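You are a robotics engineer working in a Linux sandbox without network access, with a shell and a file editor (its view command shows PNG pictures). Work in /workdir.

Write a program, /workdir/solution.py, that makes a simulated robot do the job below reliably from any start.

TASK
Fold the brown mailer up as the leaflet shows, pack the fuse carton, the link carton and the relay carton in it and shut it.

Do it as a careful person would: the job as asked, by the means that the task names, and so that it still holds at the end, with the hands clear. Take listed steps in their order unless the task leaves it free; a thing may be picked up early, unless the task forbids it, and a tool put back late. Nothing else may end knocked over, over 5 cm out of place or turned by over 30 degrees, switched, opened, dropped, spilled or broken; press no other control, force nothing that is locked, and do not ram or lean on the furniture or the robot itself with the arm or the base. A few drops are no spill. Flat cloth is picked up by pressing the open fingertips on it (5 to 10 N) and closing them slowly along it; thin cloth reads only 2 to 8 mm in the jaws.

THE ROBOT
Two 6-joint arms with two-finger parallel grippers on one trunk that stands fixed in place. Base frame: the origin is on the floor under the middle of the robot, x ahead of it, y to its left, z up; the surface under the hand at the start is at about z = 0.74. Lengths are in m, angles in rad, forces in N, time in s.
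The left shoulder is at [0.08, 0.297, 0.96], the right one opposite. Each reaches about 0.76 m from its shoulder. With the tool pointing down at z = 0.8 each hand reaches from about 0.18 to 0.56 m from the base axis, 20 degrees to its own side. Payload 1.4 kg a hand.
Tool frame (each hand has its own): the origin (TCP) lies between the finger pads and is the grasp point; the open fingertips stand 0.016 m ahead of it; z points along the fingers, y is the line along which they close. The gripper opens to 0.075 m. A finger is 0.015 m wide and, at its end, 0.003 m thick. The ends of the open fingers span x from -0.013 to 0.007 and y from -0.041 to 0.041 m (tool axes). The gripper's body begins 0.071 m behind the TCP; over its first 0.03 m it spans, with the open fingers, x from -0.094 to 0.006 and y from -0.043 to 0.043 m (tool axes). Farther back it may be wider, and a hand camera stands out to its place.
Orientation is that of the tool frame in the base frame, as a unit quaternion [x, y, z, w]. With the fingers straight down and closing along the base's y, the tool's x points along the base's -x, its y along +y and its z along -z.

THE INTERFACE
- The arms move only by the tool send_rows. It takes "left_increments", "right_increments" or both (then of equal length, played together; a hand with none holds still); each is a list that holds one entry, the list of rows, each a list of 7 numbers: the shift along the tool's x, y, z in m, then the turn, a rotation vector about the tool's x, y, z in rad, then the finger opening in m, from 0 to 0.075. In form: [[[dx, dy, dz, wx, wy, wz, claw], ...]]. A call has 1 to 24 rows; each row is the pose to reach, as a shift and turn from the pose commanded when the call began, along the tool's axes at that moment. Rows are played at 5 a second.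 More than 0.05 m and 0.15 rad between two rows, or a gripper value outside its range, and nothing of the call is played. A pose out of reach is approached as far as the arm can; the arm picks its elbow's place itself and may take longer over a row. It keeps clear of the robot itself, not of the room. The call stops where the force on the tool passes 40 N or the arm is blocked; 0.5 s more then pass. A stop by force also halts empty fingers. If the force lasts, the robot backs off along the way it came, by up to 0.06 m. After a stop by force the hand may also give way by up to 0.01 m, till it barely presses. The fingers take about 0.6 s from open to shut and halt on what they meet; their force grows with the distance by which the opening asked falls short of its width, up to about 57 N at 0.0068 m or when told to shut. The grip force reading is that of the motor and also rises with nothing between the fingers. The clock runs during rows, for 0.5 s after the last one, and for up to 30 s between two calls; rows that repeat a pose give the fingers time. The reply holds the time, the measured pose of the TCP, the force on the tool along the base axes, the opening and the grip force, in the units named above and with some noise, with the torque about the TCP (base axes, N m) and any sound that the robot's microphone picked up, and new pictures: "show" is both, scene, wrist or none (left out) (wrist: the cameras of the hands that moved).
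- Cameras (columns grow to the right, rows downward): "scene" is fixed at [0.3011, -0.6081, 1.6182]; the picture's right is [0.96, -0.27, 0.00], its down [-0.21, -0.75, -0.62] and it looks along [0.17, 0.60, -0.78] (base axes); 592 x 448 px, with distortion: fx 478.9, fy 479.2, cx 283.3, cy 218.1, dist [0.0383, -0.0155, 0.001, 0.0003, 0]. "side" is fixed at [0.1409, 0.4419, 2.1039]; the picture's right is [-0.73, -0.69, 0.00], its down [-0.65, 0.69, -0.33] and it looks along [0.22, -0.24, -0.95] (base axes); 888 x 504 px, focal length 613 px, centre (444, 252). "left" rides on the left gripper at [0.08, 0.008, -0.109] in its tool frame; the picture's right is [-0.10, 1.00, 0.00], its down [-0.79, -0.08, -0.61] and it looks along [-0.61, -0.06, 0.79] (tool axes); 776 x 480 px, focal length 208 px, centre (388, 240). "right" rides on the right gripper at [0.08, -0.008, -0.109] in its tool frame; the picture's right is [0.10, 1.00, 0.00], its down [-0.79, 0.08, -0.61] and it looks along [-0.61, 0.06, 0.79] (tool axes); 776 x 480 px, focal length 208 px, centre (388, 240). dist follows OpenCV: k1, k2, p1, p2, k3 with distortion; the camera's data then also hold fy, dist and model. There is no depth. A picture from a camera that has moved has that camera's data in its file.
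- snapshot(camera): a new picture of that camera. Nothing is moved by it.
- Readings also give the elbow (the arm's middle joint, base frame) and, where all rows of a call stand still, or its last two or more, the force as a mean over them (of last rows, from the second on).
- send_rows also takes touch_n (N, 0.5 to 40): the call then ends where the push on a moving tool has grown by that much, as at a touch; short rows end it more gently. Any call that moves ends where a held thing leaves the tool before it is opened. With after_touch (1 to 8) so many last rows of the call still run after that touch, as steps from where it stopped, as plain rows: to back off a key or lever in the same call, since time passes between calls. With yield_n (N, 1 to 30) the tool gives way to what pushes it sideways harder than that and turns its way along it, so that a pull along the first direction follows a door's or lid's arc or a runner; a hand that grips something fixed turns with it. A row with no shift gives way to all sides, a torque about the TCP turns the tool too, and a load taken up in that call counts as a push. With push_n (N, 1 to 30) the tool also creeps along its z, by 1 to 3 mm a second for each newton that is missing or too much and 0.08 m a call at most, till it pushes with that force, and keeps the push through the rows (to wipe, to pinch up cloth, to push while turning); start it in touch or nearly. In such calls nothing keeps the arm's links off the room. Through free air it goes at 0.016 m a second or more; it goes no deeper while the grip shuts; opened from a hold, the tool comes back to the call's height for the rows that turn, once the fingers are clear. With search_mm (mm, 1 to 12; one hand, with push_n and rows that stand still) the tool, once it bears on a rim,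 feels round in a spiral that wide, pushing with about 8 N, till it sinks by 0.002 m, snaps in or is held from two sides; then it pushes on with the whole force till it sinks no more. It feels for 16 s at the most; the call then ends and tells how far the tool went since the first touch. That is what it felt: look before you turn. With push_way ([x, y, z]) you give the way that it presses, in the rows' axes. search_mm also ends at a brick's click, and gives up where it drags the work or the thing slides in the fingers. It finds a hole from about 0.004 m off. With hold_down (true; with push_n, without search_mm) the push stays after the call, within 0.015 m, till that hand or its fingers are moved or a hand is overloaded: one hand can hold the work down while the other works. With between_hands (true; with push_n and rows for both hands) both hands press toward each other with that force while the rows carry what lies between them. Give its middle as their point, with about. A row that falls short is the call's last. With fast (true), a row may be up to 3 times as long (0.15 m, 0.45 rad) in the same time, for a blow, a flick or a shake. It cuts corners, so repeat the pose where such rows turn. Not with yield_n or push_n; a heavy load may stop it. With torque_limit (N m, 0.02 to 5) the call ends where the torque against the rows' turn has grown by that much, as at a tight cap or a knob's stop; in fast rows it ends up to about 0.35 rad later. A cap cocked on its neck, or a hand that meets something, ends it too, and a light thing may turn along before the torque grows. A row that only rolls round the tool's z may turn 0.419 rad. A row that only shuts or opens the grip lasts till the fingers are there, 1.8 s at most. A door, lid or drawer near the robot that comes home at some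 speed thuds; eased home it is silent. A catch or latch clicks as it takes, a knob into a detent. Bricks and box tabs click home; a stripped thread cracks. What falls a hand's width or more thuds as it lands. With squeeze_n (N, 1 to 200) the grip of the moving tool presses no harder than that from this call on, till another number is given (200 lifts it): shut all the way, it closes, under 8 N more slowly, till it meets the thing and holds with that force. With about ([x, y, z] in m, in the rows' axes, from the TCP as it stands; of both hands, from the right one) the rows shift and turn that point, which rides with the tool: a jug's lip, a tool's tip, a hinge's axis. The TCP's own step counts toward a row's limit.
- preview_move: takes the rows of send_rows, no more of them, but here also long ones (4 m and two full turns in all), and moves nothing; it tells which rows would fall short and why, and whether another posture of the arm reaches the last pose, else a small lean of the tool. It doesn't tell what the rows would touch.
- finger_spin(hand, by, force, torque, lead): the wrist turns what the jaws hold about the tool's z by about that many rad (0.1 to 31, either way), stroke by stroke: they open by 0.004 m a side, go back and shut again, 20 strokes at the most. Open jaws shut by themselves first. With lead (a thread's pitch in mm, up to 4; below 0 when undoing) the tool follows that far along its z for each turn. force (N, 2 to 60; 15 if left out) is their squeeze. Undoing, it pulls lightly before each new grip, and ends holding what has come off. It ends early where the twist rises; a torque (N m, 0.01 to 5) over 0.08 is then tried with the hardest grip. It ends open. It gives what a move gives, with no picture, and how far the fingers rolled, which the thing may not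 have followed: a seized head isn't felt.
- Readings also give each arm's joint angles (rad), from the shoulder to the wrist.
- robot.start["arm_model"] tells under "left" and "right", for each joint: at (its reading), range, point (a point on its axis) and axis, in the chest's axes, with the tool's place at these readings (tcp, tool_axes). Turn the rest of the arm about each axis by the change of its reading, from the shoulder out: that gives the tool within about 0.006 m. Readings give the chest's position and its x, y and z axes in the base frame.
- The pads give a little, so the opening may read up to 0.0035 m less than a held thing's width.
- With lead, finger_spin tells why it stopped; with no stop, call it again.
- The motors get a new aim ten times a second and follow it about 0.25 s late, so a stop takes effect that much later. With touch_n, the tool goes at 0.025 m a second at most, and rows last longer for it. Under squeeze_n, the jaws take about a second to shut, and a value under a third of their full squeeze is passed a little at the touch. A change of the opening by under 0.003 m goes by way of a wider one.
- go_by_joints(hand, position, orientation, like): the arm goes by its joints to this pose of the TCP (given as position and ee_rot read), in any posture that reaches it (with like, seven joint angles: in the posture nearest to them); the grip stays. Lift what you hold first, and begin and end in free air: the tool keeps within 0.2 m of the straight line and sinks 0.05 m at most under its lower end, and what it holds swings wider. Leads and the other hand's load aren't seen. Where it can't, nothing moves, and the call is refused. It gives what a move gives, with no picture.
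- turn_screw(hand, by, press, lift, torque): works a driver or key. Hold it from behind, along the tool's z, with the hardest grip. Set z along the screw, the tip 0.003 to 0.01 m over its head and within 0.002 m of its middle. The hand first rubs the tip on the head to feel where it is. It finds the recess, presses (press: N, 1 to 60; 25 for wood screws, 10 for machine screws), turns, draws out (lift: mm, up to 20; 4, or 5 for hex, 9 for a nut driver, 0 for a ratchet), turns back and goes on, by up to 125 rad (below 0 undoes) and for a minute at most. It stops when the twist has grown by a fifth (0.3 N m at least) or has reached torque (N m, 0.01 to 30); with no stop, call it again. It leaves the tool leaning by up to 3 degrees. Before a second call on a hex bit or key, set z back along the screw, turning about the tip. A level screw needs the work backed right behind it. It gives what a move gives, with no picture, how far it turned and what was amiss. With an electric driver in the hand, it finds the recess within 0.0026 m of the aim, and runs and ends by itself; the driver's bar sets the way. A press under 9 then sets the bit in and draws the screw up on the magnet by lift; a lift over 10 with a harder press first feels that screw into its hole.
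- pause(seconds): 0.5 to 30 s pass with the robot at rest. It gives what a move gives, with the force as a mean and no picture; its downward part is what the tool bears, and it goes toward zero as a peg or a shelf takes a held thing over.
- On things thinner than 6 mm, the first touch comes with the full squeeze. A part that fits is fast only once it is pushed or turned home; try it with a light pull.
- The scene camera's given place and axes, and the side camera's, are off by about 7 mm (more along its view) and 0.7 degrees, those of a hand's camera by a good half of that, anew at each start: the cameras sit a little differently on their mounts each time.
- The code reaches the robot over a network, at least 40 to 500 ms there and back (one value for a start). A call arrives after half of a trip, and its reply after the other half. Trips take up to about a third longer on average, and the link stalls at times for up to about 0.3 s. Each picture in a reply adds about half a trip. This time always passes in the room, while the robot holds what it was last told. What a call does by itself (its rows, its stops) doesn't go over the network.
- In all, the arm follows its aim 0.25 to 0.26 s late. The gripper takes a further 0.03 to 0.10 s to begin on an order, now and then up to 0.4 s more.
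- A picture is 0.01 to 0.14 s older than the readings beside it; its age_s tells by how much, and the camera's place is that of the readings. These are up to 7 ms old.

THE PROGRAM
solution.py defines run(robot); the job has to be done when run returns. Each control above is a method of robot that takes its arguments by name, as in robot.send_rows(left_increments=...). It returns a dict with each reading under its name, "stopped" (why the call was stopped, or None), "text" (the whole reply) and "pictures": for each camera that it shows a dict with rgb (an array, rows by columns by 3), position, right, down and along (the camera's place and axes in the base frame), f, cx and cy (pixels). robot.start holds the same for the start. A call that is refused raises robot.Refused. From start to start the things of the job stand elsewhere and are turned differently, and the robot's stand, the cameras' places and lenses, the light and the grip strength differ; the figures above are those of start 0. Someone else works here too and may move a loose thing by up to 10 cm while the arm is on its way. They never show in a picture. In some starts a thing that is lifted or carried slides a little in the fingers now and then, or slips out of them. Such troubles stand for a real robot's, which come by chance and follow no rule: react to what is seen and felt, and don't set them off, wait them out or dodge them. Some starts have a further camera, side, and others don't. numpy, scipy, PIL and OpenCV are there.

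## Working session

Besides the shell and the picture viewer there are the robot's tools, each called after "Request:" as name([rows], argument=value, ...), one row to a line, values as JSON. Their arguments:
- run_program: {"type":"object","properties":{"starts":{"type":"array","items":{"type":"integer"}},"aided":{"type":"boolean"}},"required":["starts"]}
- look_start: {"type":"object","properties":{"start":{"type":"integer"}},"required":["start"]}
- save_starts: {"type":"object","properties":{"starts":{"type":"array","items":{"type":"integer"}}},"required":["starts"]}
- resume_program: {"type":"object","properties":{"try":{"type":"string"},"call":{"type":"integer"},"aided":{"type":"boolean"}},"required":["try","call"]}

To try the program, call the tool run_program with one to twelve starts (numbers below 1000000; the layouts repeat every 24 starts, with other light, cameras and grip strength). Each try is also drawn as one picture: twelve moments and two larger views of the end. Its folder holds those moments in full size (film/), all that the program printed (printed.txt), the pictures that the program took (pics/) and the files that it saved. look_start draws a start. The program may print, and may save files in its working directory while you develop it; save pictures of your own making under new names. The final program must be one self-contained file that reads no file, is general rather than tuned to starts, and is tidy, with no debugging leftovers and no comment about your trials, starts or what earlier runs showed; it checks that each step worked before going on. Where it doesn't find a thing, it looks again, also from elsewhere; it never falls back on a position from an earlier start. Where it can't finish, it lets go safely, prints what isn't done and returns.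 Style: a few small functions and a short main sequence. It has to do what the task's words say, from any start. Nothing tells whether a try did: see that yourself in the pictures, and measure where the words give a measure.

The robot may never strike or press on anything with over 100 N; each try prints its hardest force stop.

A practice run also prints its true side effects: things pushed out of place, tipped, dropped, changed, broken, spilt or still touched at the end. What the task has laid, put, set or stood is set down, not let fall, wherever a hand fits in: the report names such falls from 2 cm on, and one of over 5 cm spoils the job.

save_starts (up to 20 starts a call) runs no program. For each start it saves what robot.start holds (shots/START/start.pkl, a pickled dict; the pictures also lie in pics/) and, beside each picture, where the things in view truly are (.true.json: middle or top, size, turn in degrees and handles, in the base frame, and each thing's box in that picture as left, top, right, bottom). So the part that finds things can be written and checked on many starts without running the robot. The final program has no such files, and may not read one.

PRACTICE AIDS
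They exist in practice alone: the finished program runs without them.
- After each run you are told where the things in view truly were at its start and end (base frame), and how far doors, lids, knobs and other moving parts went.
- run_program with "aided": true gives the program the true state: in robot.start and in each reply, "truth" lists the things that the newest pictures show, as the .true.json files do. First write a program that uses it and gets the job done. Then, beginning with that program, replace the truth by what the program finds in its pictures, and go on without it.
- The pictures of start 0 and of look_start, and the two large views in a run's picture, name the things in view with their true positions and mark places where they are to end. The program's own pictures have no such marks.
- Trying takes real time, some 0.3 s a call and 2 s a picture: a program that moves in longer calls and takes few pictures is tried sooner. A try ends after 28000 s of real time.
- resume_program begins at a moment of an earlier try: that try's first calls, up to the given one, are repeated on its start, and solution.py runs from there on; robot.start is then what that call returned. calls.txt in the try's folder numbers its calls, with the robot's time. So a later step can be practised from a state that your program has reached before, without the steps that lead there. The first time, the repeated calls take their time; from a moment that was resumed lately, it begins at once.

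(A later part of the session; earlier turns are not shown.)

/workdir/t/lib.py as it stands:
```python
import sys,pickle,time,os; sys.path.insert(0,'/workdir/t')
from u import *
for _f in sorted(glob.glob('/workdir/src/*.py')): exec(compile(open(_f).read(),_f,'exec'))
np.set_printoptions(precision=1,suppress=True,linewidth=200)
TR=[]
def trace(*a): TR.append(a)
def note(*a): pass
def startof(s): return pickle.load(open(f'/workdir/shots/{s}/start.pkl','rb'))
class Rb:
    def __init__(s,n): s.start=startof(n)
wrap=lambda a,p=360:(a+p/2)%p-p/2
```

```bash
cd /workdir; cat exp/dev.py; cat t/end.py t/slim.py t/sub.py; ls t exp; df -h . | tail -1
```

```text
import pickle,os,sys,time,copy
np.set_printoptions(precision=1,suppress=True,linewidth=200)
LOG=open('log.txt','w'); REC=[]; TR=[]
def log(*a): print(*a,file=LOG,flush=True)
_print=print
def print(*a,**k):
    _print(*a,**k)
    if not k: _print('!!',D.n,*a,file=LOG,flush=True)
def trace(*a):
    TR.append(a)
    if a[0]!='fit': log('  ',*a)
STD={'stops so far','taken','stopped','text','clock','pictures','truth','chest position','chest axes'}
SHORT={'front wall':'front','back wall':'back','lid':'lid','tuck flap':'tuck'}
for _s,_n in((1,'right '),(-1,'left ')):
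    for _a,_b in(('outer','outer wall'),('rim','wall top'),('inner','inner wall'),('wing','lid wing'),('front ear',)*2,('back ear',)*2): SHORT[_n+_b]=(_a,_s)
wrap=lambda a,p=360:(a+p/2)%p-p/2
nm=lambda n:n if isinstance(n,str) else n[0].replace(' ear','E')+'LR'[n[1]>0]
HK=('bias','base','mount','gap','plan','push','joints','force','opening')
class Spy:
    def __init__(s,robot):
        s.r=robot; s.Refused=robot.Refused; s.fake=type(robot).__name__=='FakeRobot'; s.start=robot.start
        s.no=int(sys.argv[1]) if s.fake else int(os.getcwd().split('start')[-1].split('_')[0])
        s.n=0; s.A={}; s.A0={}; s.M=s.M0=None; s.K={}; s.G=np.eye(4); s.m=None; s.S={}; s.last=None; s.clock=0; s.see(robot.start)
    def see(s,r):
        for t in r.get('truth') or []:
            if 'now' in t and t['name'][13:] in SHORT: s.A[SHORT[t['name'][13:]]]=t['now']
            if t['name']=='brown mailer': s.M=(*[round(1000*v) for v in t['centre'][:2]],round(t['yaw']),t['tilt'])
            if t['name'].endswith('carton'): s.K[t['name']]=(*[round(1000*v) for v in t['centre']],round(t['yaw']),t.get('tilt'))
    def keep(s):
        m=s.m
        if m: s.S[s.n]=copy.deepcopy(dict(h={h.name:{k:getattr(h,k) for k in HK} for h in m.cell.hands.values()},scene=m.cell.scene,m={k:v for k,v in vars(m).items() if k not in('cell','holder')},holder=m.holder and m.holder.side,d={k:getattr(s,k) for k in('A','M','K','G','n')}))
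    def __getattr__(s,name):
        def call(**k):
            s.keep(); r=getattr(s.r,name)(**k); s.n+=1; s.see(r); s.clock=r.get('clock',s.clock)
            s.last=next((h for h in('left','right') if h+'_increments' in k),s.last)
            x={a:v for a,v in r.items() if a not in STD and not a.startswith(('left_','right_')) and 'allow' not in a}
            if x or r['stopped']: log('  #',s.n,x or '',r['stopped'] or '')
            REC.append(dict(n=s.n,call=name,r={a:v for a,v in r.items() if a!='pictures'},pics=r['pictures'],A=dict(s.A),M=s.M,K=dict(s.K))); return r
        return call
def note(tag='',*cams):
    m=D.m; h=getattr(m.cell,D.last or 'left')
    if not D.fake and PICS and not tag.startswith(' '):
        for cam in('scene',*cams): D.snapshot(camera=cam)
    Bi=inv(m.pose); ch={n:a for n,a in D.A.items() if abs(a-D.A0.get(n,0))>.9}; D.A0.update(ch)
    log(D.n,f'{D.clock:.0f}s',tag.strip(),f"{h.name[0]} e{(carry(Bi@h.at,16*Z)-carry(Bi@h.step.pose,16*Z)).round().astype(int)} F{(Bi[:3,:3]@h.force).round().astype(int)} g{h.opening:.1f}".replace('  ',' ').replace('[ ','['),D.M if D.M!=D.M0 else '',' '.join(f'{nm(k)}={v:.0f}' for k,v in ch.items())); D.M0=D.M
    if D.fake: log('      ',D.r.report())
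def judge(m,err=None):
    if not D.M:
        log(D.n,'   look',TR[-1][1:3],m.numbers().round())
        if err: raise err
        return
    P=D.G@lying(*D.M[:3]); e=offset(P,m.pose); e=np.r_[e[:2],np.degrees(e[5])]; ea={n:m.angles[n]-D.A.get(n,0) for n in m.free}
    bad=norm(e[:2])>7 or abs(e[2])>3; worse=[n for n,v in ea.items() if abs(v)>15]
    if not D.fake: log(D.n,'   look',*TR[-1][1:3],e.round(),' '.join(f'{nm(n)}{v:+.0f}' for n,v in ea.items() if abs(v)>2.5),'BAD' if bad or worse else '',err or '')
    if D.fake or HELP and bad: m.pose=P
    for n in [n for n in PANELS if n in m.free or m.angles[n]] if D.fake else worse if HELP else []: m.angles[n]=D.A.get(n,0)
    if err and not HELP: raise err
def install():
    global locate,calibrate,shows,survey,attempt
    att=attempt
    def attempt(m,w,*a): log(D.n,'==',w.__name__,*[x if isinstance(x,(str,int)) else getattr(x,'side','') if isinstance(x,Worker) else getattr(x,'name','') for x in a],f'{D.clock:.0f}s'); return att(m,w,*a)
    fit,loc,cal,init=Mailer.fit,locate,calibrate,Mailer.__init__
    def i(m,c): init(m,c); D.m=m
    def f(m,views):
        try: D.fake or fit(m,views)
        except Trouble as e: return judge(m,e)
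        judge(m)
    def l(views,c):
        k=D.K.get(c.name); P=k and D.G@lying(k[0],k[1],k[3])
        if D.fake: return P
        p=loc(views,c)
        log(D.n,'   locate',c.name[:5],len(views),k,None if p is None else np.r_[(p-P)[:2,3],wrap(heading_of(p)-heading_of(P),180)].round() if k else np.r_[p[:2,3],heading_of(p)].round()); return p
    def k(c,m,*a):
        cal(c,m,*a); log(D.n,'calibrated',TR[-1][1:3],m.numbers(),D.M,*[np.degrees(h.bias[3:]) for h in c.hands.values()])
        if D.M: D.G=m.pose@inv(lying(*D.M[:3]))
    Mailer.__init__,Mailer.fit,locate,calibrate=i,f,l,k
    if D.fake:
        class V: table=np.zeros(1); card=np.ones(1,bool); overlap=lambda f:0
        Cell.views=lambda c,*a:c.pause(.5) or [V]*len(a or 'abc'); Mailer.find=f; calibrate=lambda *a:note(' surveyed'); shows=lambda *a:True
def restore(run,n):
    S=pickle.load(open(f'/workdir/runs/{run}_start{D.no}/states.pkl','rb')); D.start=S['start']; S=S[n]; m=Mailer(Cell(D))
    for h in m.cell.hands.values(): vars(h).update(S['h'][h.name])
    vars(m).update(S['m']); m.cell.scene=S['scene']; m.holder=m.cell.hands.get(S['holder']); vars(D).update(S['d']); return m
def known():
    S=pickle.load(open(f'/workdir/runs/061_start{D.no}/states.pkl','rb'))[58]; m=Mailer(Cell(D))
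    for h in m.cell.hands.values(): vars(h).update({k:S['h'][h.name][k] for k in('bias','base','mount')})
    m.pose=S['m']['pose']; m.cell.scene=S['scene']; D.G=S['d']['G']; rest(m.cell); return m
def fresh(**A):
    m=Mailer(Cell(D)); m.pose=D.r.B; rest(m.cell); D.r.set({(k if k[-1] not in'LR' else (k[:-1].replace('E',' ear'),1 if k[-1]=='R' else -1)):v for k,v in A.items()}); m.look(expect={n:0 for n in PANELS if nm(n) in A}); m.loose=['lid'] if 'innerL' in A else [n for n in('front','back','tuck') if n in A]; return m
PICS=HELP=True
_run=run
def run(robot):
    global D
    D=Spy(robot); install(); t0=time.time()
    try: go()
    except Trouble as e: log('TROUBLE',e)
    finally:
        D.keep(); log('END',D.n,f'{D.clock:.0f}s real {time.time()-t0:.0f}s',D.M,D.K,' '.join(f'{nm(k)}={v:.0f}' for k,v in D.A.items()))
        pickle.dump(REC,open('rec.pkl','wb')); pickle.dump(dict(D.S,start=D.start),open('states.pkl','wb'))
def go(): _run(D)
import sys,re,glob
for f in sorted(glob.glob(f'/workdir/runs/{sys.argv[1]}_start*/log.txt'),key=lambda f:int(re.search(r'start(\d+)',f)[1])):
    L=open(f).read().splitlines(); e=[l for l in L if l.startswith('END')]
    if not e: print(f,'no end'); continue
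    a=dict(re.findall(r'(\w+)=(-?\d+)',e[0]))
    print(re.search(r'start(\d+)',f)[1],e[0][:28],' '.join(f'{k}={a.get(k)}' for k in 'front back lid tuck wingL wingR rimL rimR'.split()),'BAD',sum('BAD' in l for l in L),'!!',sum(l.startswith('!!') for l in L)-1)
import pickle,glob,os,sys
def slim(run):
    f=f'/workdir/runs/{run}/slim.pkl'
    if not os.path.exists(f):
        R=pickle.load(open(f'/workdir/runs/{run}/rec.pkl','rb'))
        for r in R: r['pics']=list(r['pics'])
        pickle.dump(R,open(f,'wb'))
    return pickle.load(open(f,'rb'))
def runs(no): return sorted([os.path.basename(d) for d in glob.glob(f'/workdir/runs/{no}_start*')],key=lambda d:int(d.split('start')[1]))
def sub(f,a,b,n=1):
    f='/workdir/'+f; s=open(f).read(); assert a in s,(f,a); open(f,'w').write(s.replace(a,b) if n==0 else s.replace(a,b,n))

def between(f,a,b,new):
    f='/workdir/'+f; s=open(f).read(); i=s.index(a); j=s.index(b,i) if b else len(s); open(f,'w').write(s[:i]+new+s[j:])
exp:
50_fold_049.py
70_shut_one.py
70_shut_two.py
cal.py
dev.py
e.py
e2.py
e_back.py
e_walls.py
f0.py
f1.py
f2.py
f3.py
fine.py
p.py
q.py
src_060
src_062
src_065

t:
CAL.pkl
bench.py
bench2.py
cal.pkl
cal.py
cal2.py
cal3.py
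cal4.py
chk.py
clk.py
con.sh
end.py
fake.py
fing.py
fv.py
geo.py
ghost.py
k.py
lib.py
lk.py
mk.py
mk2.py
odd.py
ov.py
ov2.py
rc.py
rch.py
rec.py
s1.py
s2.py
s3.py
show.py
slim.py
sp.py
sub.py
u.py
/dev/vda        252G   12G   70G  14% /
```

```bash
cd /workdir; python3 t/end.py 065; grep -n -A12 "== fold_wing" runs/065_start13/log.txt | cut -c1-150 | head -70
```

```text
12 END 659 1284s real 2311s (42 front=89 back=91 lid=90 tuck=90 wingL=98 wingR=96 rimL=82 rimR=81 BAD 2 !! 3
13 END 556 1060s real 1916s (42 front=90 back=84 lid=94 tuck=85 wingL=91 wingR=95 rimL=81 rimR=86 BAD 1 !! 0
14 END 631 1227s real 2076s (42 front=89 back=91 lid=91 tuck=89 wingL=98 wingR=97 rimL=84 rimR=82 BAD 0 !! 1
15 END 686 1298s real 2295s (41 front=90 back=86 lid=94 tuck=85 wingL=96 wingR=94 rimL=82 rimR=81 BAD 2 !! 4
16 END 562 1329s real 2162s (42 front=91 back=91 lid=93 tuck=87 wingL=97 wingR=96 rimL=82 rimR=82 BAD 0 !! 0
17 END 499 1154s real 1914s (42 front=89 back=88 lid=1 tuck=1 wingL=-0 wingR=0 rimL=95 rimR=-0 BAD 2 !! 4
18 END 590 1215s real 2016s (41 front=90 back=84 lid=98 tuck=81 wingL=97 wingR=97 rimL=84 rimR=81 BAD 0 !! 0
19 END 557 1043s real 1855s (42 front=90 back=84 lid=97 tuck=82 wingL=97 wingR=97 rimL=80 rimR=85 BAD 0 !! 0
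20 END 761 1392s real 2369s (42 front=90 back=84 lid=94 tuck=86 wingL=97 wingR=97 rimL=81 rimR=83 BAD 1 !! 3
21 END 575 1238s real 2086s (42 front=90 back=84 lid=92 tuck=88 wingL=98 wingR=97 rimL=83 rimR=80 BAD 0 !! 0
140:468 == fold_wing 1 888s
141-472    look 426 0.5 [ 3. -0.  0.] lid+3  
142-475 898s hold front l e[-3 -3 -3] F[-1 -1 9] g2.5 (428, -1, -88, 0) 
143-479    look 580 0.39 [ 2. -1.  1.]   
144-484 921s over r e[1 -2 -1] F[2 2 0] g16.2 (428, -1, -87, 0) front=90 lid=-3 wingR=162 tuck=-2
145-489    look 431 0.55 [ 2. -0. -0.] lid+5  
146:489 == fold_wing -1 928s
147-490 931s left l e[-2 -1 -3] F[1 0 -1] g25.5  back=89 lid=-2 wingR=96
148-495    look 333 0.53 [-2.  0. -0.] lid+5  
149-498 942s hold front r e[2 0 0] F[0 -1 9] g2.6 (430, 0, -87, 0) 
150-502    look 623 0.54 [ 3. -2.  0.] lid+4  
151-507 965s over l e[-4 -3 -4] F[-2 2 0] g15.9  wingL=164
152-512    look 385 0.38 [ 2. -0.  0.] lid-6 wingL-98 BAD 
153-512 == fold_tuck -1 971s
154-516    look 650 0.56 [ 3. -2.  0.] lid+6  
155-519 980s upright l e[-2 -1 -3] F[1 3 8] g2.1  wingL=98 lid=0 tuck=4
156-520 984s tuck bent l e[-1 -1 1] F[-2 -2 5] g2.1  outerR=90 back=84 lid=-22 tuck=104
157-522 988s left l e[1 0 -2] F[2 2 0] g40.0  lid=6 tuck=52
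158-522 == shut -1 988s
```

```bash
cd /workdir; cat t/fake.py | head -230; cat exp/f3.py exp/f1.py exp/f2.py
```

```text
# local mujoco stand-in for the robot and the blank (dev only)
import sys,pickle,os,mujoco,traceback; sys.path.insert(0,'/workdir/t')
from u import *
FD='/tmp/fake'+os.environ.get('FD',''); os.makedirs(FD,exist_ok=True); os.chdir(FD)
exec(compile(open('/workdir/solution.py').read(),'/workdir/solution.py','exec')); exec(open('/workdir/t/geo.py').read())
SAG=SAG*0; EL=np.radians(float(os.environ.get('EL',19)))
f3=lambda v:' '.join('%.6g'%x for x in np.ravel(v))
LONG={'front':'front wall','back':'back wall','lid':'lid','tuck':'tuck flap','outer':'outer wall','rim':'wall top','inner':'inner wall','wing':'lid wing','front ear':'front ear','back ear':'back ear'}
sn=lambda n:n if isinstance(n,str) else n[0].replace(' ','_')+'LR'[n[1]>0]
class FakeRobot:
    Refused=RuntimeError; fake=True
    def __init__(s,n,B=None):
        s.start=pickle.load(open(f'/workdir/shots/{n}/start.pkl','rb')); T=truth(n); t=T['brown mailer']
        s.B=B if B is not None else pose([t['centre'][0]*1000,t['centre'][1]*1000,740],turn(Z,t['yaw']))
        s.H={h:Hand(h,s.start) for h in('left','right')}; A=[];W=[];ACT=[];EQ=[]; s.V={}
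        def geom(name,v,at): A.append(f'<mesh name="{name}" vertex="{f3(v/1000)}"/>'); s.V[name]=v; return f'<geom name="{name}" type="mesh" mesh="{name}" {at}/>'
        for k,(hn,h) in enumerate(s.H.items()):
            ch=h.chain; P=arm_parts(h,ch.home,0); c=hn[0].upper(); at=f'contype="{2<<k}" conaffinity="{1+(4>>k)}" friction="0.45" mass="0"'
            own={2:['fore'],3:['m5','l4'],5:['body','motor','cam','rod']}
            for j in range(6):
                kp=STIFFNESS[j]; W.append(f'<body gravcomp="1"><inertial pos="{f3(ch.points[j]/1000)}" mass="0.4" diaginertia="1e-3 1e-3 1e-3"/><joint name="{c}{j}" pos="{f3(ch.points[j]/1000)}" axis="{f3(ch.axes[j])}" damping="{kp*.05}" frictionloss="{.3 if j<3 else .04}"/>'+''.join(geom(c+p,P[p],at) for p in own.get(j,[])))
                ACT.append(f'<position joint="{c}{j}" kp="{kp}"/>')
            for g in(1,-1):
                pad=carry(ch.tool,box((-7,6),(-g*.15,g*1),(15.5,-14)))
                W.append(f'<body gravcomp="1"><inertial pos="{f3(ch.tool[:3,3]/1000)}" mass="0.1" diaginertia="1e-4 1e-4 1e-4"/><joint name="{c}g{g}" type="slide" axis="{f3(g*ch.tool[:3,1])}" damping="400" armature="1"/>'+geom(c+"f%+d"%g,P["f%+d"%g],at.replace("0.45",os.environ.get("MU","0.9")))+geom(c+'F%+d'%g,P['F%+d'%g],at)+geom(c+'p%+d'%g,pad,at.replace('0.45',os.environ.get('MU','1')))+'</body>')
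            ACT.append(f'<position joint="{c}g1" kp="33000" forcerange="-114 114"/>'); EQ.append(f'<joint joint1="{c}g1" joint2="{c}g-1" solref="0.004 1" solimp="0.99 0.999 0.001"/>'); W.append('</body>'*6)
        def panel(n):
            par,pt,ax,o=PANELS[n]; o=np.where(np.abs(o)==62,o*66/62,o); v=carry(s.B,np.r_[np.c_[o,0*o[:,0]],np.c_[o,0*o[:,0]+3]]); ln=np.ptp(o@ax[:2])
            j='<freejoint name="box"/>' if par is None else f'<joint name="{sn(n)}" pos="{f3(carry(s.B,pt)/1000)}" axis="{f3(s.B[:3,:3]@ax)}" stiffness="{ln*.007}" damping="{ln*5e-5}" armature="3e-5" range="-60 178"/>'
            return f'<body name="{sn(n)}">{j}'+geom(sn(n),v,'density="260" friction="0.4" contype="1" conaffinity="7"')+''.join(panel(k) for k in PANELS if PANELS[k][0]==n)+'</body>'
        W.append(panel('floor')); s.K={}
        for k,sp in zip(CARTONS,[(530,385),(530,-385),(470,462)]):
            t=T[k.name]; s.K[k.name]=F=lying(t['centre'][0]*1000,t['centre'][1]*1000,t['yaw']) if B is None else lying(*sp,0)
            W.append(f'<body name="{k.name}"><freejoint/>'+geom(k.name.split()[0],carry(F,CORNERS*k.size),'density="600" friction="0.4" contype="1" conaffinity="7"')+'</body>')
        W.append(geom('table',box((270,950),(-650,650),(700,740)),'friction="0.65" contype="1" conaffinity="7"')+geom('beam',box((-80,150),(-400,400),(830,895)),'contype="1" conaffinity="7"'))
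        s.m=m=mujoco.MjModel.from_xml_string(f'<mujoco><option timestep="0.001" integrator="implicitfast" cone="elliptic" impratio="10"><flag multiccd="enable"/></option><default><geom solref="0.003 1" solimp="0.98 0.999 0.0005"/></default><asset>{"".join(A)}</asset><worldbody>{"".join(W)}</worldbody><equality>{"".join(EQ)}</equality><actuator>{"".join(ACT)}</actuator></mujoco>')
        import copy; s.m2=copy.copy(m); s.m2.geom_margin[m.geom_contype>1]=.012; s.m2.opt.enableflags=0; s.d2=mujoco.MjData(s.m2); s.near={}; s.gn=[m.geom(i).name for i in range(m.ngeom)]
        s.d=d=mujoco.MjData(m); s.names=[n for n in PANELS if n!='floor']; s.adr=np.array([m.joint(sn(n)).qposadr[0] for n in s.names])
        s.jid=[m.joint(sn(n)).id for n in s.names]; s.k0=m.jnt_stiffness[s.jid].copy()
        d.qpos[[6,7,14,15]]=.0375; d.ctrl[[6,13]]=.0375; s.frames=[]; s.con={}; s.sim(.1); s.start={**s.start,**s.reply(),'pictures':s.start['pictures']}
    def sim(s,t,to=None):
        m,d=s.m,s.d; c0=d.ctrl.copy(); n=int(t/.005); f=np.zeros(6)
        for i in range(n):
            if to is not None: d.ctrl[:]=c0+(to-c0)*(i+1)/n
            mujoco.mj_step(m,d,5); q=d.qpos[s.adr]; m.qpos_spring[s.adr]=np.clip(m.qpos_spring[s.adr],np.minimum(.72*(q-EL),.58*q),np.maximum(q*1.8,q*.72)+EL)
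            m.jnt_stiffness[s.jid]=np.minimum(m.jnt_stiffness[s.jid],s.k0*np.interp(np.degrees(q),[11,16],[1,.16*float(os.environ.get('KS',1))]))
            for sd in s.lat:
                for nme in('outer','rim','inner'): j=s.names.index((nme,sd)); m.qpos_spring[s.adr[j]]=np.pi/2; m.jnt_stiffness[s.jid[j]]=3
            if i%10==9:
                for sd in(1,-1):
                    if sd not in s.lat and q[s.names.index(('inner',sd))]>1 and norm(carry(panel_frames(dict(zip(s.names,np.degrees(q))))['inner',sd],(sd*233.5,0,1.5))-(sd*96.6,0,4.2))<2: s.lat+=(sd,); s.snd='click'
                now={}
                for k in np.nonzero(m.geom_contype[d.contact.geom].max(1)>1)[0]:
                    mujoco.mj_contactForce(m,d,k,f); key='/'.join(sorted(m.geom(g).name for g in d.contact.geom[k])); now[key]=now.get(key,0)+f[0]
                for k,v in now.items(): s.con[k]=max(s.con.get(k,0),v)
        s.d2.qpos[:]=d.qpos; mujoco.mj_kinematics(s.m2,s.d2); mujoco.mj_collision(s.m2,s.d2)
        for (a,b),x in zip(s.d2.contact.geom,s.d2.contact.dist):
            if m.geom_contype[a]<m.geom_contype[b]: a,b=b,a
            if m.geom_contype[a]>1 and s.gn[a][1]!='p': key=s.gn[a].rstrip('+-1')+'/'+s.gn[b]; s.near[key]=min(s.near.get(key,99),x*1000)
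    def report(s):
        F={}
        for k,v in s.allcon.items():
            k='/'.join(x[0]+'f' if x[1:2]=='p' and x[0] in 'LR' else x.rstrip('+-1') for x in k.split('/')); F[k]=max(F.get(k,0),v)
        t=' '.join(f'{k}:{F[k]:.0f}N' if k in F else f'{k}:{v:.0f}' for k,v in sorted(s.near.items(),key=lambda x:x[1]) if v<9); s.near={}; s.allcon={}; return t
    allcon={}
    def reply(s):
        for k,v in s.con.items(): s.allcon[k]=max(s.allcon.get(k,0),v)
        d=s.d; r=dict(clock=round(d.time,1),pictures={},stopped=None,text='',con=' '.join(f'{k}:{v:.0f}' for k,v in s.con.items() if v>.1)); s.con={}
        del r['con']
        for k,(hn,h) in enumerate(s.H.items()):
            q=h.chain.home+d.qpos[8*k:8*k+6]; T,Jc=h.chain.forward(q); J=np.zeros(7); J[h.chain.used]=q
            w=-np.linalg.solve(Jc.T,d.actuator_force[7*k:7*k+6])
            r.update({hn+'_joint angles':J,hn+'_position':T[:3,3]/1000,hn+'_ee_rot':Rotation.from_matrix(T[:3,:3]).as_quat(),hn+'_finger_gap':2*d.qpos[8*k+6],hn+'_ft_force':w[:3]*1000,hn+'_gripper_force':round(-d.actuator_force[7*k+6]/2,1)})
        b=d.body('floor'); s.now=F=pose(b.xpos*1000,b.xmat.reshape(3,3))@s.B
        r['truth']=[dict(name='brown mailer',centre=(carry(F,(0,0,1.5))/1000).round(3).tolist(),yaw=round(np.degrees(np.arctan2(F[1,0],F[0,0]))),tilt=round(np.degrees(np.arccos(min(1,F[2,2])))))]
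        r['truth']+=[dict(name='brown mailer '+(LONG[n] if isinstance(n,str) else ('left ','right ')[n[1]>0]+LONG[n[0]]),now=round(float(np.degrees(d.qpos[a])),1)) for n,a in zip(s.names,s.adr)]
        for n,F in s.K.items():
            b=d.body(n); F=pose(b.xpos*1000,b.xmat.reshape(3,3))@F; r['truth'].append(dict(name=n,centre=(F[:3,3]/1000).tolist(),yaw=heading_of(F),tilt=round(np.degrees(np.arccos(min(1,F[2,2]))))))
        r['text']=s.snd; s.snd=''
        return r
    snd=''; lat=()
    def send_rows(s,**k):
        c0=s.d.ctrl.copy(); rows={i:k[hn+'_increments'][0] for i,hn in enumerate(s.H) if hn+'_increments' in k}
        for n in range(len(next(iter(rows.values())))):
            to=s.d.ctrl.copy()
            for i,rr in rows.items():
                ch=list(s.H.values())[i].chain; T=ch.forward(ch.home+c0[7*i:7*i+6])[0]@nudge(np.array(rr[n][:6])*[1000,1000,1000,1,1,1])
                w=offset(ch.forward(ch.home+to[7*i:7*i+6])[0],T); assert norm(w[:3])<50 and norm(w[3:])<.15,w
                to[7*i:7*i+6]=ch.inverse(T,ch.home+to[7*i:7*i+6])-ch.home; to[7*i+6]=rr[n][6]/2 if rr[n][6]>0 else -.002
                if 'squeeze_n' in k: s.m.actuator_forcerange[7*i+6]=np.array([-2,2])*min(57,k['squeeze_n'])
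            s.sim(.2,to)
        s.sim(.4); s.frames.append({n:carry(pose(1000*s.d.xpos[b],s.d.xmat[b].reshape(3,3)),v) for n,v in s.V.items() for b in[s.m.geom(n).bodyid[0]]}); return s.reply()
    def pause(s,**k): s.sim(.3); return s.reply()
    def snapshot(s,**k): return s.reply()
    def set(s,angles):
        for n,a in angles.items(): i=s.adr[s.names.index(n)]; s.d.qpos[i]=s.m.qpos_spring[i]=np.radians(a)
if __name__=='__main__':
    a=[float(x) for x in sys.argv[2:]]
    R=FakeRobot(int(sys.argv[1]),pose([a[0],a[1],740],turn(Z,a[2])) if a else None)
    try: run(R); print('dry run ok')
    except Exception: _print(''.join(traceback.format_exc().splitlines(True)[3:]).replace('  File "/workdir/solution.py", ','').replace('~','').replace('^',''))
    pickle.dump((R.B,R.frames),open('frames.pkl','wb'))
def go():
    if D.fake:
        d=D.r.d
        for k in CARTONS:
            F=D.r.B@pose([*k.place,3.1],turn(Z,90))@inv(D.r.K[k.name]); a=D.r.m.body(k.name).jntadr[0]; a=D.r.m.jnt_qposadr[a]; d.qpos[a:a+7]=np.r_[F[:3,3]/1000,np.roll(Rotation.from_matrix(F[:3,:3]).as_quat(),1)]
        m=fresh(front=89,back=85,lid=-9,tuck=58,frontEL=90,frontER=90,backEL=90,backER=90,outerL=90,outerR=90,rimL=90,rimR=90,innerL=90,innerR=90,wingL=99,wingR=99)
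    else: m=restore('055',627)
    shut(Worker(m,-1))
def go():
    m=fresh(front=83,back=78,tuck=-7,frontEL=90,frontER=90,backEL=86,backER=86); L,R=Worker(m,-1),Worker(m,1)
    if os.environ.get('SW'): L,R=R,L
    roll_side(R); roll_side(L)
def go():
    m=fresh(front=84,back=85,tuck=-7,frontEL=90,frontER=90,backEL=90,backER=90,outerL=90,outerR=90,rimL=90,rimR=90,innerL=90,innerR=90); L,R=Worker(m,-1),Worker(m,1)
    note('x')
    if os.environ.get('P'):
        for c in CARTONS: pack(m,c)
    for w in R,L: fold_wing(w)
    hold_rim(R); fold_tuck(L); shut(L)
```

```bash
cd /workdir; grep -n -A42 "== roll_side" runs/065_start17/log.txt | cut -c1-170 | head -62; cat t/lk.py t/ghost.py
```

```text
70:277 == roll_side -1 668s
71-281    look 412 0.49 [ 1.  2. -0.] tuck+10  
72-283 677s lifted r e[2 -3 0] F[-2 2 -2] g2.5 (419, 5, -90, 13) frontEL=92 front=77 outerR=2
73-286 683s down r e[2 -3 -1] F[3 0 20] g2.5 (422, 3, -90, 0) rimL=4 innerL=3 outerL=7 front=91 outerR=1
74-287 689s under l e[-1 0 0] F[-1 0 0] g0.2  rimL=6 innerL=6 outerL=84
75-290    look 338 0.35 [ 2.  1. -0.] tuck+10 outerL+5  
76-291 694s 135 l e[0 1 4] F[-1 0 4] g73.9 (422, 4, -90, 0) rimL=25 innerL=14 outerL=90 backEL=93
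77-293 698s prebent l e[4 2 8] F[1 -1 5] g63.3  rimL=52 innerL=12 backEL=98
78-294 701s left r e[-1 0 -1] F[0 1 -2] g26.7  front=83
79-299    look 392 0.44 [ 2.  1. -0.]   
80-302 718s upright r e[0 0 -2] F[0 0 4] g2.2 (422, 3, -90, 0) tuck=4 rimL=54 innerL=11 backEL=90 lid=2 back=88
81-303 721s astride 190 l e[-2 2 2] F[-4 -2 2] g54.0 (423, 3, -90, 0) rimL=84 innerL=12
82-304 724s steep l e[-1 5 3] F[-3 -1 3] g24.8 (423, 2, -90, 0) rimL=92 innerL=70 outerL=89 frontEL=89 front=84
83-  # 305 {'stopped in row 12 (left hand)': 'the held thing left the tool; the commanded pose is now the measured one'} stopped in row 12 (left hand): the held thing lef
84-306 730s home l e[-1 0 0] F[-2 -1 -1] g8.8  rimL=76 innerL=104 outerL=90 lid=3 front=83
85-307 732s slid l e[-1 -1 0] F[-1 -1 4] g8.8  rimL=78 innerL=102
86-308 733s eased l e[-2 -1 0] F[1 1 0] g13.8  innerL=101
87-310 739s pressed l e[-3 0 -7] F[3 -1 16] g43.5  rimL=80 innerL=99
88-  # 311 {'stopped in row 7 (left hand)': 'the held thing left the tool; the commanded pose is now the measured one'} stopped in row 7 (left hand): the held thing left 
89-312 744s steep l e[-2 0 0] F[-2 -1 1] g25.9 (423, 3, -90, 0) rimL=82 innerL=97
90-  # 313 {'stopped in row 12 (left hand)': 'the held thing left the tool; the commanded pose is now the measured one'} stopped in row 12 (left hand): the held thing lef
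91-314 749s home l e[-1 0 1] F[-2 -3 4] g9.2  innerL=98
92-315 751s slid l e[-1 0 5] F[-2 -2 10] g9.2  
93-316 752s eased l e[-2 0 1] F[1 1 0] g13.4  rimL=81
94-318 758s pressed l e[-3 0 -6] F[-1 -3 15] g43.4  
95-  # 319 {'stopped in row 7 (left hand)': 'the held thing left the tool; the commanded pose is now the measured one'} stopped in row 7 (left hand): the held thing left 
96-320 764s steep l e[-1 0 0] F[-1 -2 1] g27.0  rimL=84 innerL=96
97-  # 321 {'stopped in row 12 (left hand)': 'the held thing left the tool; the commanded pose is now the measured one'} stopped in row 12 (left hand): the held thing lef
98-  # 322 {'stopped in row 4 (left hand)': 'the held thing left the tool; the commanded pose is now the measured one'} stopped in row 4 (left hand): the held thing left 
99-323 771s home l e[0 0 1] F[-3 -3 3] g9.0  rimL=82 innerL=98
100-  # 324 {'stopped in row 4 (left hand)': 'the held thing left the tool; the commanded pose is now the measured one'} stopped in row 4 (left hand): the held thing left
101-325 775s slid l e[-1 -1 2] F[0 -1 3] g9.0 (422, 3, -90, 0) 
102-326 776s eased l e[-1 0 2] F[1 0 0] g13.2  rimL=81
103-328 781s pressed l e[-4 3 -7] F[1 1 13] g43.0  
104-  # 329 {'stopped in row 7 (left hand)': 'the held thing left the tool; the commanded pose is now the measured one'} stopped in row 7 (left hand): the held thing left
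105-332 794s left r e[0 0 -2] F[-2 6 1] g39.7 (423, 4, -90, 0) tuck=1 rimL=84 innerL=96 lid=1
106-!! 333 roll_side: the tabs have not clicked home
107-339    look 573 0.36 [0. 0. 0.]   
108-343    look 330 0.5 [-0. -0. -0.]   
109-346 815s hold front r e[2 -1 -3] F[2 -2 9] g2.4 (422, 4, -90, 0) front=89
110-350    look 285 0.47 [21.  2. -0.]  BAD 
111-352 827s left r e[0 0 -1] F[-2 2 0] g26.5 (422, 5, -90, 0) 
112-357    look 505 0.51 [ 2.  1. -0.]   
exec(open('/workdir/t/lib.py').read())
nm=lambda n:n if isinstance(n,str) else n[0].replace(' ear','E')+'LR'[n[1]>0]
def looks(pat='*'): return [l for f in sorted(glob.glob(f'/tmp/looks/{pat}.pkl')) for l in pickle.load(open(f,'rb'))]
def vs(l): return [View(*v) for v in l['views'].values()]
def frames_of(P,A): return P@np.array([f for n,f in panel_frames(A).items() if n])
def draw(l,fr=None,cover=True,size=(330,250)):
    out=[]; fr=frames_of(l['P'],l['A']) if fr is None else fr
    for (p,_),v in zip(l['views'].values(),vs(l)):
        s=v.silhouette(fr); im=np.ascontiguousarray(p['rgb'][...,::-1]).copy(); c=np.uint8(np.dstack([128+127*v.cover]*3))
        ys,xs=np.nonzero(s); cx,cy=(xs.min()+xs.max())//2,(ys.min()+ys.max())//2; r=max(np.ptp(xs)/size[0],np.ptp(ys)/size[1])*.65
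        for i in([im,c] if cover else [im]):
            Mx=np.array([[1/(2*r),0,size[0]/2-cx/(2*r)],[0,1/(2*r),size[1]/2-cy/(2*r)]]); i=cv2.warpAffine(i,Mx,size)
            cv2.drawContours(i,cv2.findContours(cv2.warpAffine(s,Mx,size),cv2.RETR_LIST,cv2.CHAIN_APPROX_NONE)[0],-1,(0,0,255),1); cv2.putText(i,f"{l['run'][:3]} {l['n']}",(2,12),0,.45,(0,255,255),1); out.append(i)
    return out
# kinematic sweep of the whole job over calibrations and pose errors (dev only)
exec(open('/workdir/t/lib.py').read()); exec(open('/workdir/t/geo.py').read())
import collections,copy
from multiprocessing import Pool
NZ=float(os.environ.get('NZ',1))
def where():
    f=sys._getframe(2); n=[]
    while f:
        if '/src/' in f.f_code.co_filename and f.f_code.co_name not in('solve','rows','move','swing','play','attempt','run','fold_up','fill','close','<dictcomp>','<listcomp>','shift','pinch','work_crease','approach','lead'): n.append(f'{f.f_code.co_name}:{f.f_lineno}')
        f=f.f_back
    return '>'.join(n[::-1])
def job(a):
    run_,seed=a; rng=np.random.default_rng(seed*1000+int(run_.split('start')[1])); U=lambda *s:rng.uniform(-1,1,len(s))*s*NZ
    S=pickle.load(open(f'/workdir/runs/{run_}/states.pkl','rb')); c=Cell(type('R',(),{'start':S['start'],'Refused':KeyError})); s=S[58]
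    for h in c.hands.values(): vars(h).update(s['h'][h.name]); h.force=np.array([0,0,20.])
    m=Mailer(c); T=truth(rng.integers(24)); P=lambda t:lying(t['centre'][0]*1000,t['centre'][1]*1000,t['yaw']); m.pose=P(T['brown mailer']); K={k.name:P(T[k.name]) for k in CARTONS}; out=[]
    def jog(*s): e=U(*s); m.pose=lying(*(m.pose[:2,3]+e[:2]),heading_of(m.pose)+e[2])
    def solve(h,goal,near):
        q=h.chain.inverse(inv(h.base)@goal,near,h.bend)
        if q is None:
            r=least_squares(lambda q:offset(h.true(q),goal)*[1,1,1,57,57,57],np.clip(near,*(h.chain.limits+[1e-6,-1e-6]).T),bounds=h.chain.limits.T); q=r.x
            out.append((where(),'MISS',-norm(r.fun),f'{run_[9:]} {h.name[0]} J{np.argmin(abs(h.chain.limits-q[:,None]).min(1))+1} {m.numbers()[:3].round()}'))
        return q
    def play(c,rows,options):
        w=where()
        for h,own in rows.items():
            inc=np.array(h.increments(own)); F=[np.eye(4)]+[nudge(r[:6]*[1e3,1e3,1e3,1,1,1]) for r in inc]; d=np.array([offset(a,b) for a,b in zip(F,F[1:])]); r=max(norm(d[:,:3],axis=1).max()/50,norm(d[:,3:],axis=1).max()/.15)
            tag=f'{run_[9:]} {h.name[0]} {m.numbers()[:3].round()}'
            if r>.95: out.append((w,'ROW',-r,tag))
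            Q=np.array([h.plan]+[q for q,*_ in own]); j=np.degrees(abs(np.diff(Q,axis=0)).max())
            if j>17: out.append((w,'JUMP',-j,tag))
            mg=np.degrees(abs(h.chain.limits-Q[1:,:,None]).min((0,2)))
            if mg.min()<4: out.append((w,'limit',mg.min(),tag+f' J{mg.argmin()+1}'))
            for q,g,_ in own[::-4]:
                t=h.true(q); V=carry(t,BODY[h.side]); b=np.hypot(np.maximum(V[:,0]-150,0),np.maximum(0,np.maximum(830-V[:,2],V[:,2]-895))).min()
                if b<25: out.append((w,'beam',b,tag))
                if V[:,2].min()<755: out.append((w,'table',V[:,2].min()-740,tag))
            h.plan,h.gap,h.push=own[-1]; h.joints=h.plan
            h.opening=max(9,h.gap) if h.gap else 37 if 'pick' in w or 'set_down' in w or 'pack' in w else 60 if 'span' in w else 3
            if 'seat_tabs' in w and h.push[2]<-9: c.clicks=2
    BODY={sd:np.concatenate([v for k,v in hand_parts(0,sd).items() if k in('cam','motor','body')]) for sd in(1,-1)}
    def look(m,*cams,expect=()):
        for n,v in dict(expect).items(): m.angles[n]=v+U(7 if n=='back' and v<85 else 3)[0]
        jog(1.5,1.5,.7)
    G=globals(); o={k:G[k] for k in('drag','tow','set_down','pick')}; held=[]
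    def drag_(m,way,deg):
        st=[s@m.pose for s in glide(carry(m.pose,MIDDLE),1.1*way,1.1*deg)]; n=press_tracks(c,st).shape[1]; o['drag'](m,way,deg); m.pose=st[max(1,round((n-1)*rng.uniform(.5,.95)))]; jog(6,6,3); held.append(0)
    def tow_(w,g): o['tow'](w,g); jog(8,15 if abs(heading_of(g)+90)>5 else 8,4); w.hand.plan=w.hand.joints=solve(w.hand,m.pose@inv(g)@w.hand.step.pose,w.hand.plan)
    def pick_(c,k,*a): r=o['pick'](c,k,*a); held.append((k,r[1])); return r
    def down_(c,h,step,*a): o['set_down'](c,h,step,*a); k,g=held[-1]; K[k.name]=step.pose@inv(g.pose)@pose(np.r_[U(4,4),0],turn(Z,U(3)[0]))
    Hand.solve,Cell.play,Cell.pause,Cell.views,Mailer.look,Mailer.search=solve,play,lambda *a:0,lambda c,*a:[0]*len(a or 'abc'),look,lambda m:0
    G.update(drag=drag_,tow=tow_,pick=pick_,set_down=down_,locate=lambda v,k:K[k.name],shows=lambda *a:1,survey=lambda m:0)
    def do(w,*a):
        try: w(*a)
        except Trouble as e: out.append((w.__name__,'TROUBLE',0,f'{run_[9:]} {e} {m.numbers()[:3].round()}'))
        if w is line_up: out.append(('line_up','drags',-held.count(0),''))
        if w is raise_back: jog(8,25,3)
    for st in fold_up,fill,close: st(m,do)
    G.update(o); best={}
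    for w,k,v,t in out:
        if (w,k) not in best or v<best[w,k][0]: best[w,k]=(v,t)
    return best
if __name__=='__main__':
    J=[(r,s) for r in [f'061_start{i}' for i in range(12)]+['050_start22','050_start18'] for s in range(int(sys.argv[1]))]; R=collections.defaultdict(list)
    for b in Pool(2).map(job,J):
        for k,v in b.items(): R[k].append(v)
    print(len(J),'jobs')
    for (w,k),v in sorted(R.items(),key=lambda x:(x[0][1],x[0][0])): print(k,w,len(v),'%.1f'%min(v)[0],min(v)[1])
```

```bash
cd /workdir; for s in 12 13 15 18 19; do echo "--- $s"; grep -A40 "== shut" runs/065_start$s/log.txt | grep -E "lead|pressed|shut|!!" | cut -c1-150 | sed 's/([0-9-]*, [0-9-]*, -[0-9]*, 0)//' | head -13; done
```

```text
--- 12
624 == shut -1 1208s
640 1237s lead (47, 12, -5) l e[3 9 3] F[2 4 1] g0.0  back=91 lid=40
641 1239s lead (48, 14, -5) l e[3 2 1] F[1 3 1] g52.5  lid=42 tuck=60
642 1240s lead (50, 26, 19) l e[2 -5 0] F[2 1 2] g50.6  lid=48 tuck=87
643 1242s lead (53, 36, 28) l e[1 -10 -4] F[0 -2 4] g45.6  lid=55 tuck=106
644 1245s lead (71, 37, 44) l e[1 -3 -2] F[2 -1 0] g42.5  lid=69 tuck=116
646 1248s lead (82, 36, 20) l e[0 -1 1] F[-4 -3 3] g37.8  lid=78 tuck=100
647 1249s lead (87, 34, 0) l e[1 2 2] F[-2 -3 3] g37.7  lid=82 tuck=97
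648 1251s lead (90, 34, -3) l e[0 1 -3] F[0 -1 2] g37.7  lid=89 tuck=91
650 1251s pressed l e[0 1 -3] F[0 -1 2] g37.7  
659 1284s shut l e[0 1 1] F[0 2 0] g59.7  
!! 659 The mailer is folded, packed and shut.
--- 13
522 == shut -1 988s
538 1015s lead (47, 12, -5) l e[0 8 0] F[1 5 2] g0.0  outerR=90 lid=41
539 1017s lead (48, 14, -5) l e[0 0 -2] F[1 2 2] g51.8  lid=45 tuck=59
540 1019s lead (50, 26, 19) l e[-1 -7 -5] F[3 2 2] g50.1  lid=51 tuck=93
541 1020s lead (53, 36, 28) l e[-1 -11 -7] F[-3 -7 6] g40.5  lid=57 tuck=116
542 1022s lead (71, 37, 44) l e[-2 -6 -6] F[-1 -6 6] g42.5  lid=75
543 1024s lead (82, 36, 20) l e[0 -1 -1] F[-1 -4 3] g38.6  wingL=91 lid=83 tuck=102
544 1026s lead (87, 34, 0) l e[1 1 -2] F[-2 -3 2] g37.7  lid=89 tuck=90
545 1027s lead (90, 34, -3) l e[-2 -2 -5] F[0 -2 4] g37.9  lid=94 tuck=85
547 1027s pressed l e[-2 -2 -5] F[0 -2 4] g37.9  
556 1060s shut l e[0 -2 2] F[0 0 -1] g59.6  
!! 556 The mailer is folded, packed and shut.
--- 15
613 == shut -1 1152s
629 1180s lead (47, 12, -5) l e[2 9 2] F[3 6 0] g0.1  back=91 lid=40
630 1182s lead (48, 14, -5) l e[1 -1 1] F[0 4 1] g51.7  lid=43 tuck=59
631 1184s lead (50, 26, 19) l e[3 -6 -1] F[0 -2 4] g50.4  lid=47 tuck=94
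632 1186s lead (53, 36, 28) l e[2 -5 -3] F[0 -1 3] g41.6  lid=50 tuck=123
633 1187s lead (71, 37, 44) l e[3 -2 0] F[1 -1 4] g41.7  lid=66 tuck=127
635 1190s lead (82, 36, 20) l e[4 11 8] F[-3 -5 8] g36.1  innerR=100 tuck=138
636 1192s lead (87, 34, 0) l e[3 17 13] F[-5 -7 25] g42.1  back=84 lid=71 tuck=125
637 1194s lead (90, 34, -3) l e[0 15 12] F[-7 -10 33] g42.8  tuck=122
639 1194s pressed l e[0 15 12] F[-7 -10 33] g42.8  
648 1227s shut l e[0 -1 -1] F[-1 0 -1] g59.8  lid=43 tuck=75
!! 648 shut: the lid has come up again
668 1253s lead (47, 12, -5) l e[1 2 0] F[0 2 2] g0.0  lid=51
--- 18
555 == shut -1 1137s
571 1167s lead (47, 12, -5) l e[1 9 1] F[0 4 2] g0.0  lid=41
572 1169s lead (48, 14, -5) l e[1 0 1] F[2 2 0] g52.2  backER=90 lid=44 tuck=59
573 1171s lead (50, 26, 19) l e[2 -6 -1] F[1 1 2] g50.3  lid=49 tuck=95
574 1172s lead (53, 36, 28) l e[1 -10 -4] F[-1 -6 5] g42.1  lid=57 tuck=116
575 1174s lead (71, 37, 44) l e[2 -5 -5] F[0 -4 4] g42.1  lid=79
577 1178s lead (82, 36, 20) l e[2 1 1] F[0 -4 3] g39.3  lid=86 tuck=102
578 1180s lead (87, 34, 0) l e[2 2 0] F[-1 -4 2] g38.7  lid=92 tuck=86
579 1181s lead (90, 34, -3) l e[1 2 -4] F[0 -1 2] g38.7  lid=98 tuck=81
581 1181s pressed l e[1 2 -4] F[0 -1 2] g38.7  
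590 1215s shut l e[-1 0 1] F[0 0 -1] g59.4  
!! 590 The mailer is folded, packed and shut.
--- 19
522 == shut -1 970s
538 998s lead (47, 12, -5) l e[2 9 5] F[0 3 1] g0.0  lid=39
539 999s lead (48, 14, -5) l e[1 0 3] F[-1 -3 1] g51.7  lid=42 tuck=61
540 1001s lead (50, 26, 19) l e[1 -6 1] F[0 -1 4] g50.4  lid=46 tuck=99
541 1002s lead (53, 36, 28) l e[0 -9 -3] F[-5 -9 5] g42.8  lid=56 tuck=116
542 1004s lead (71, 37, 44) l e[0 -4 -2] F[-2 -4 4] g42.7  lid=77
543 1006s lead (82, 36, 20) l e[1 0 3] F[-3 -6 3] g38.7  lid=83 tuck=104
545 1009s lead (87, 34, 0) l e[1 0 1] F[-1 -3 3] g38.1  rimR=85 innerR=95 lid=90 tuck=89
546 1010s lead (90, 34, -3) l e[1 0 -5] F[0 -1 2] g37.7  lid=97 tuck=82
548 1010s pressed l e[1 0 -5] F[0 -1 2] g37.7  
557 1043s shut l e[1 2 0] F[0 3 0] g59.9  
!! 557 The mailer is folded, packed and shut.
```

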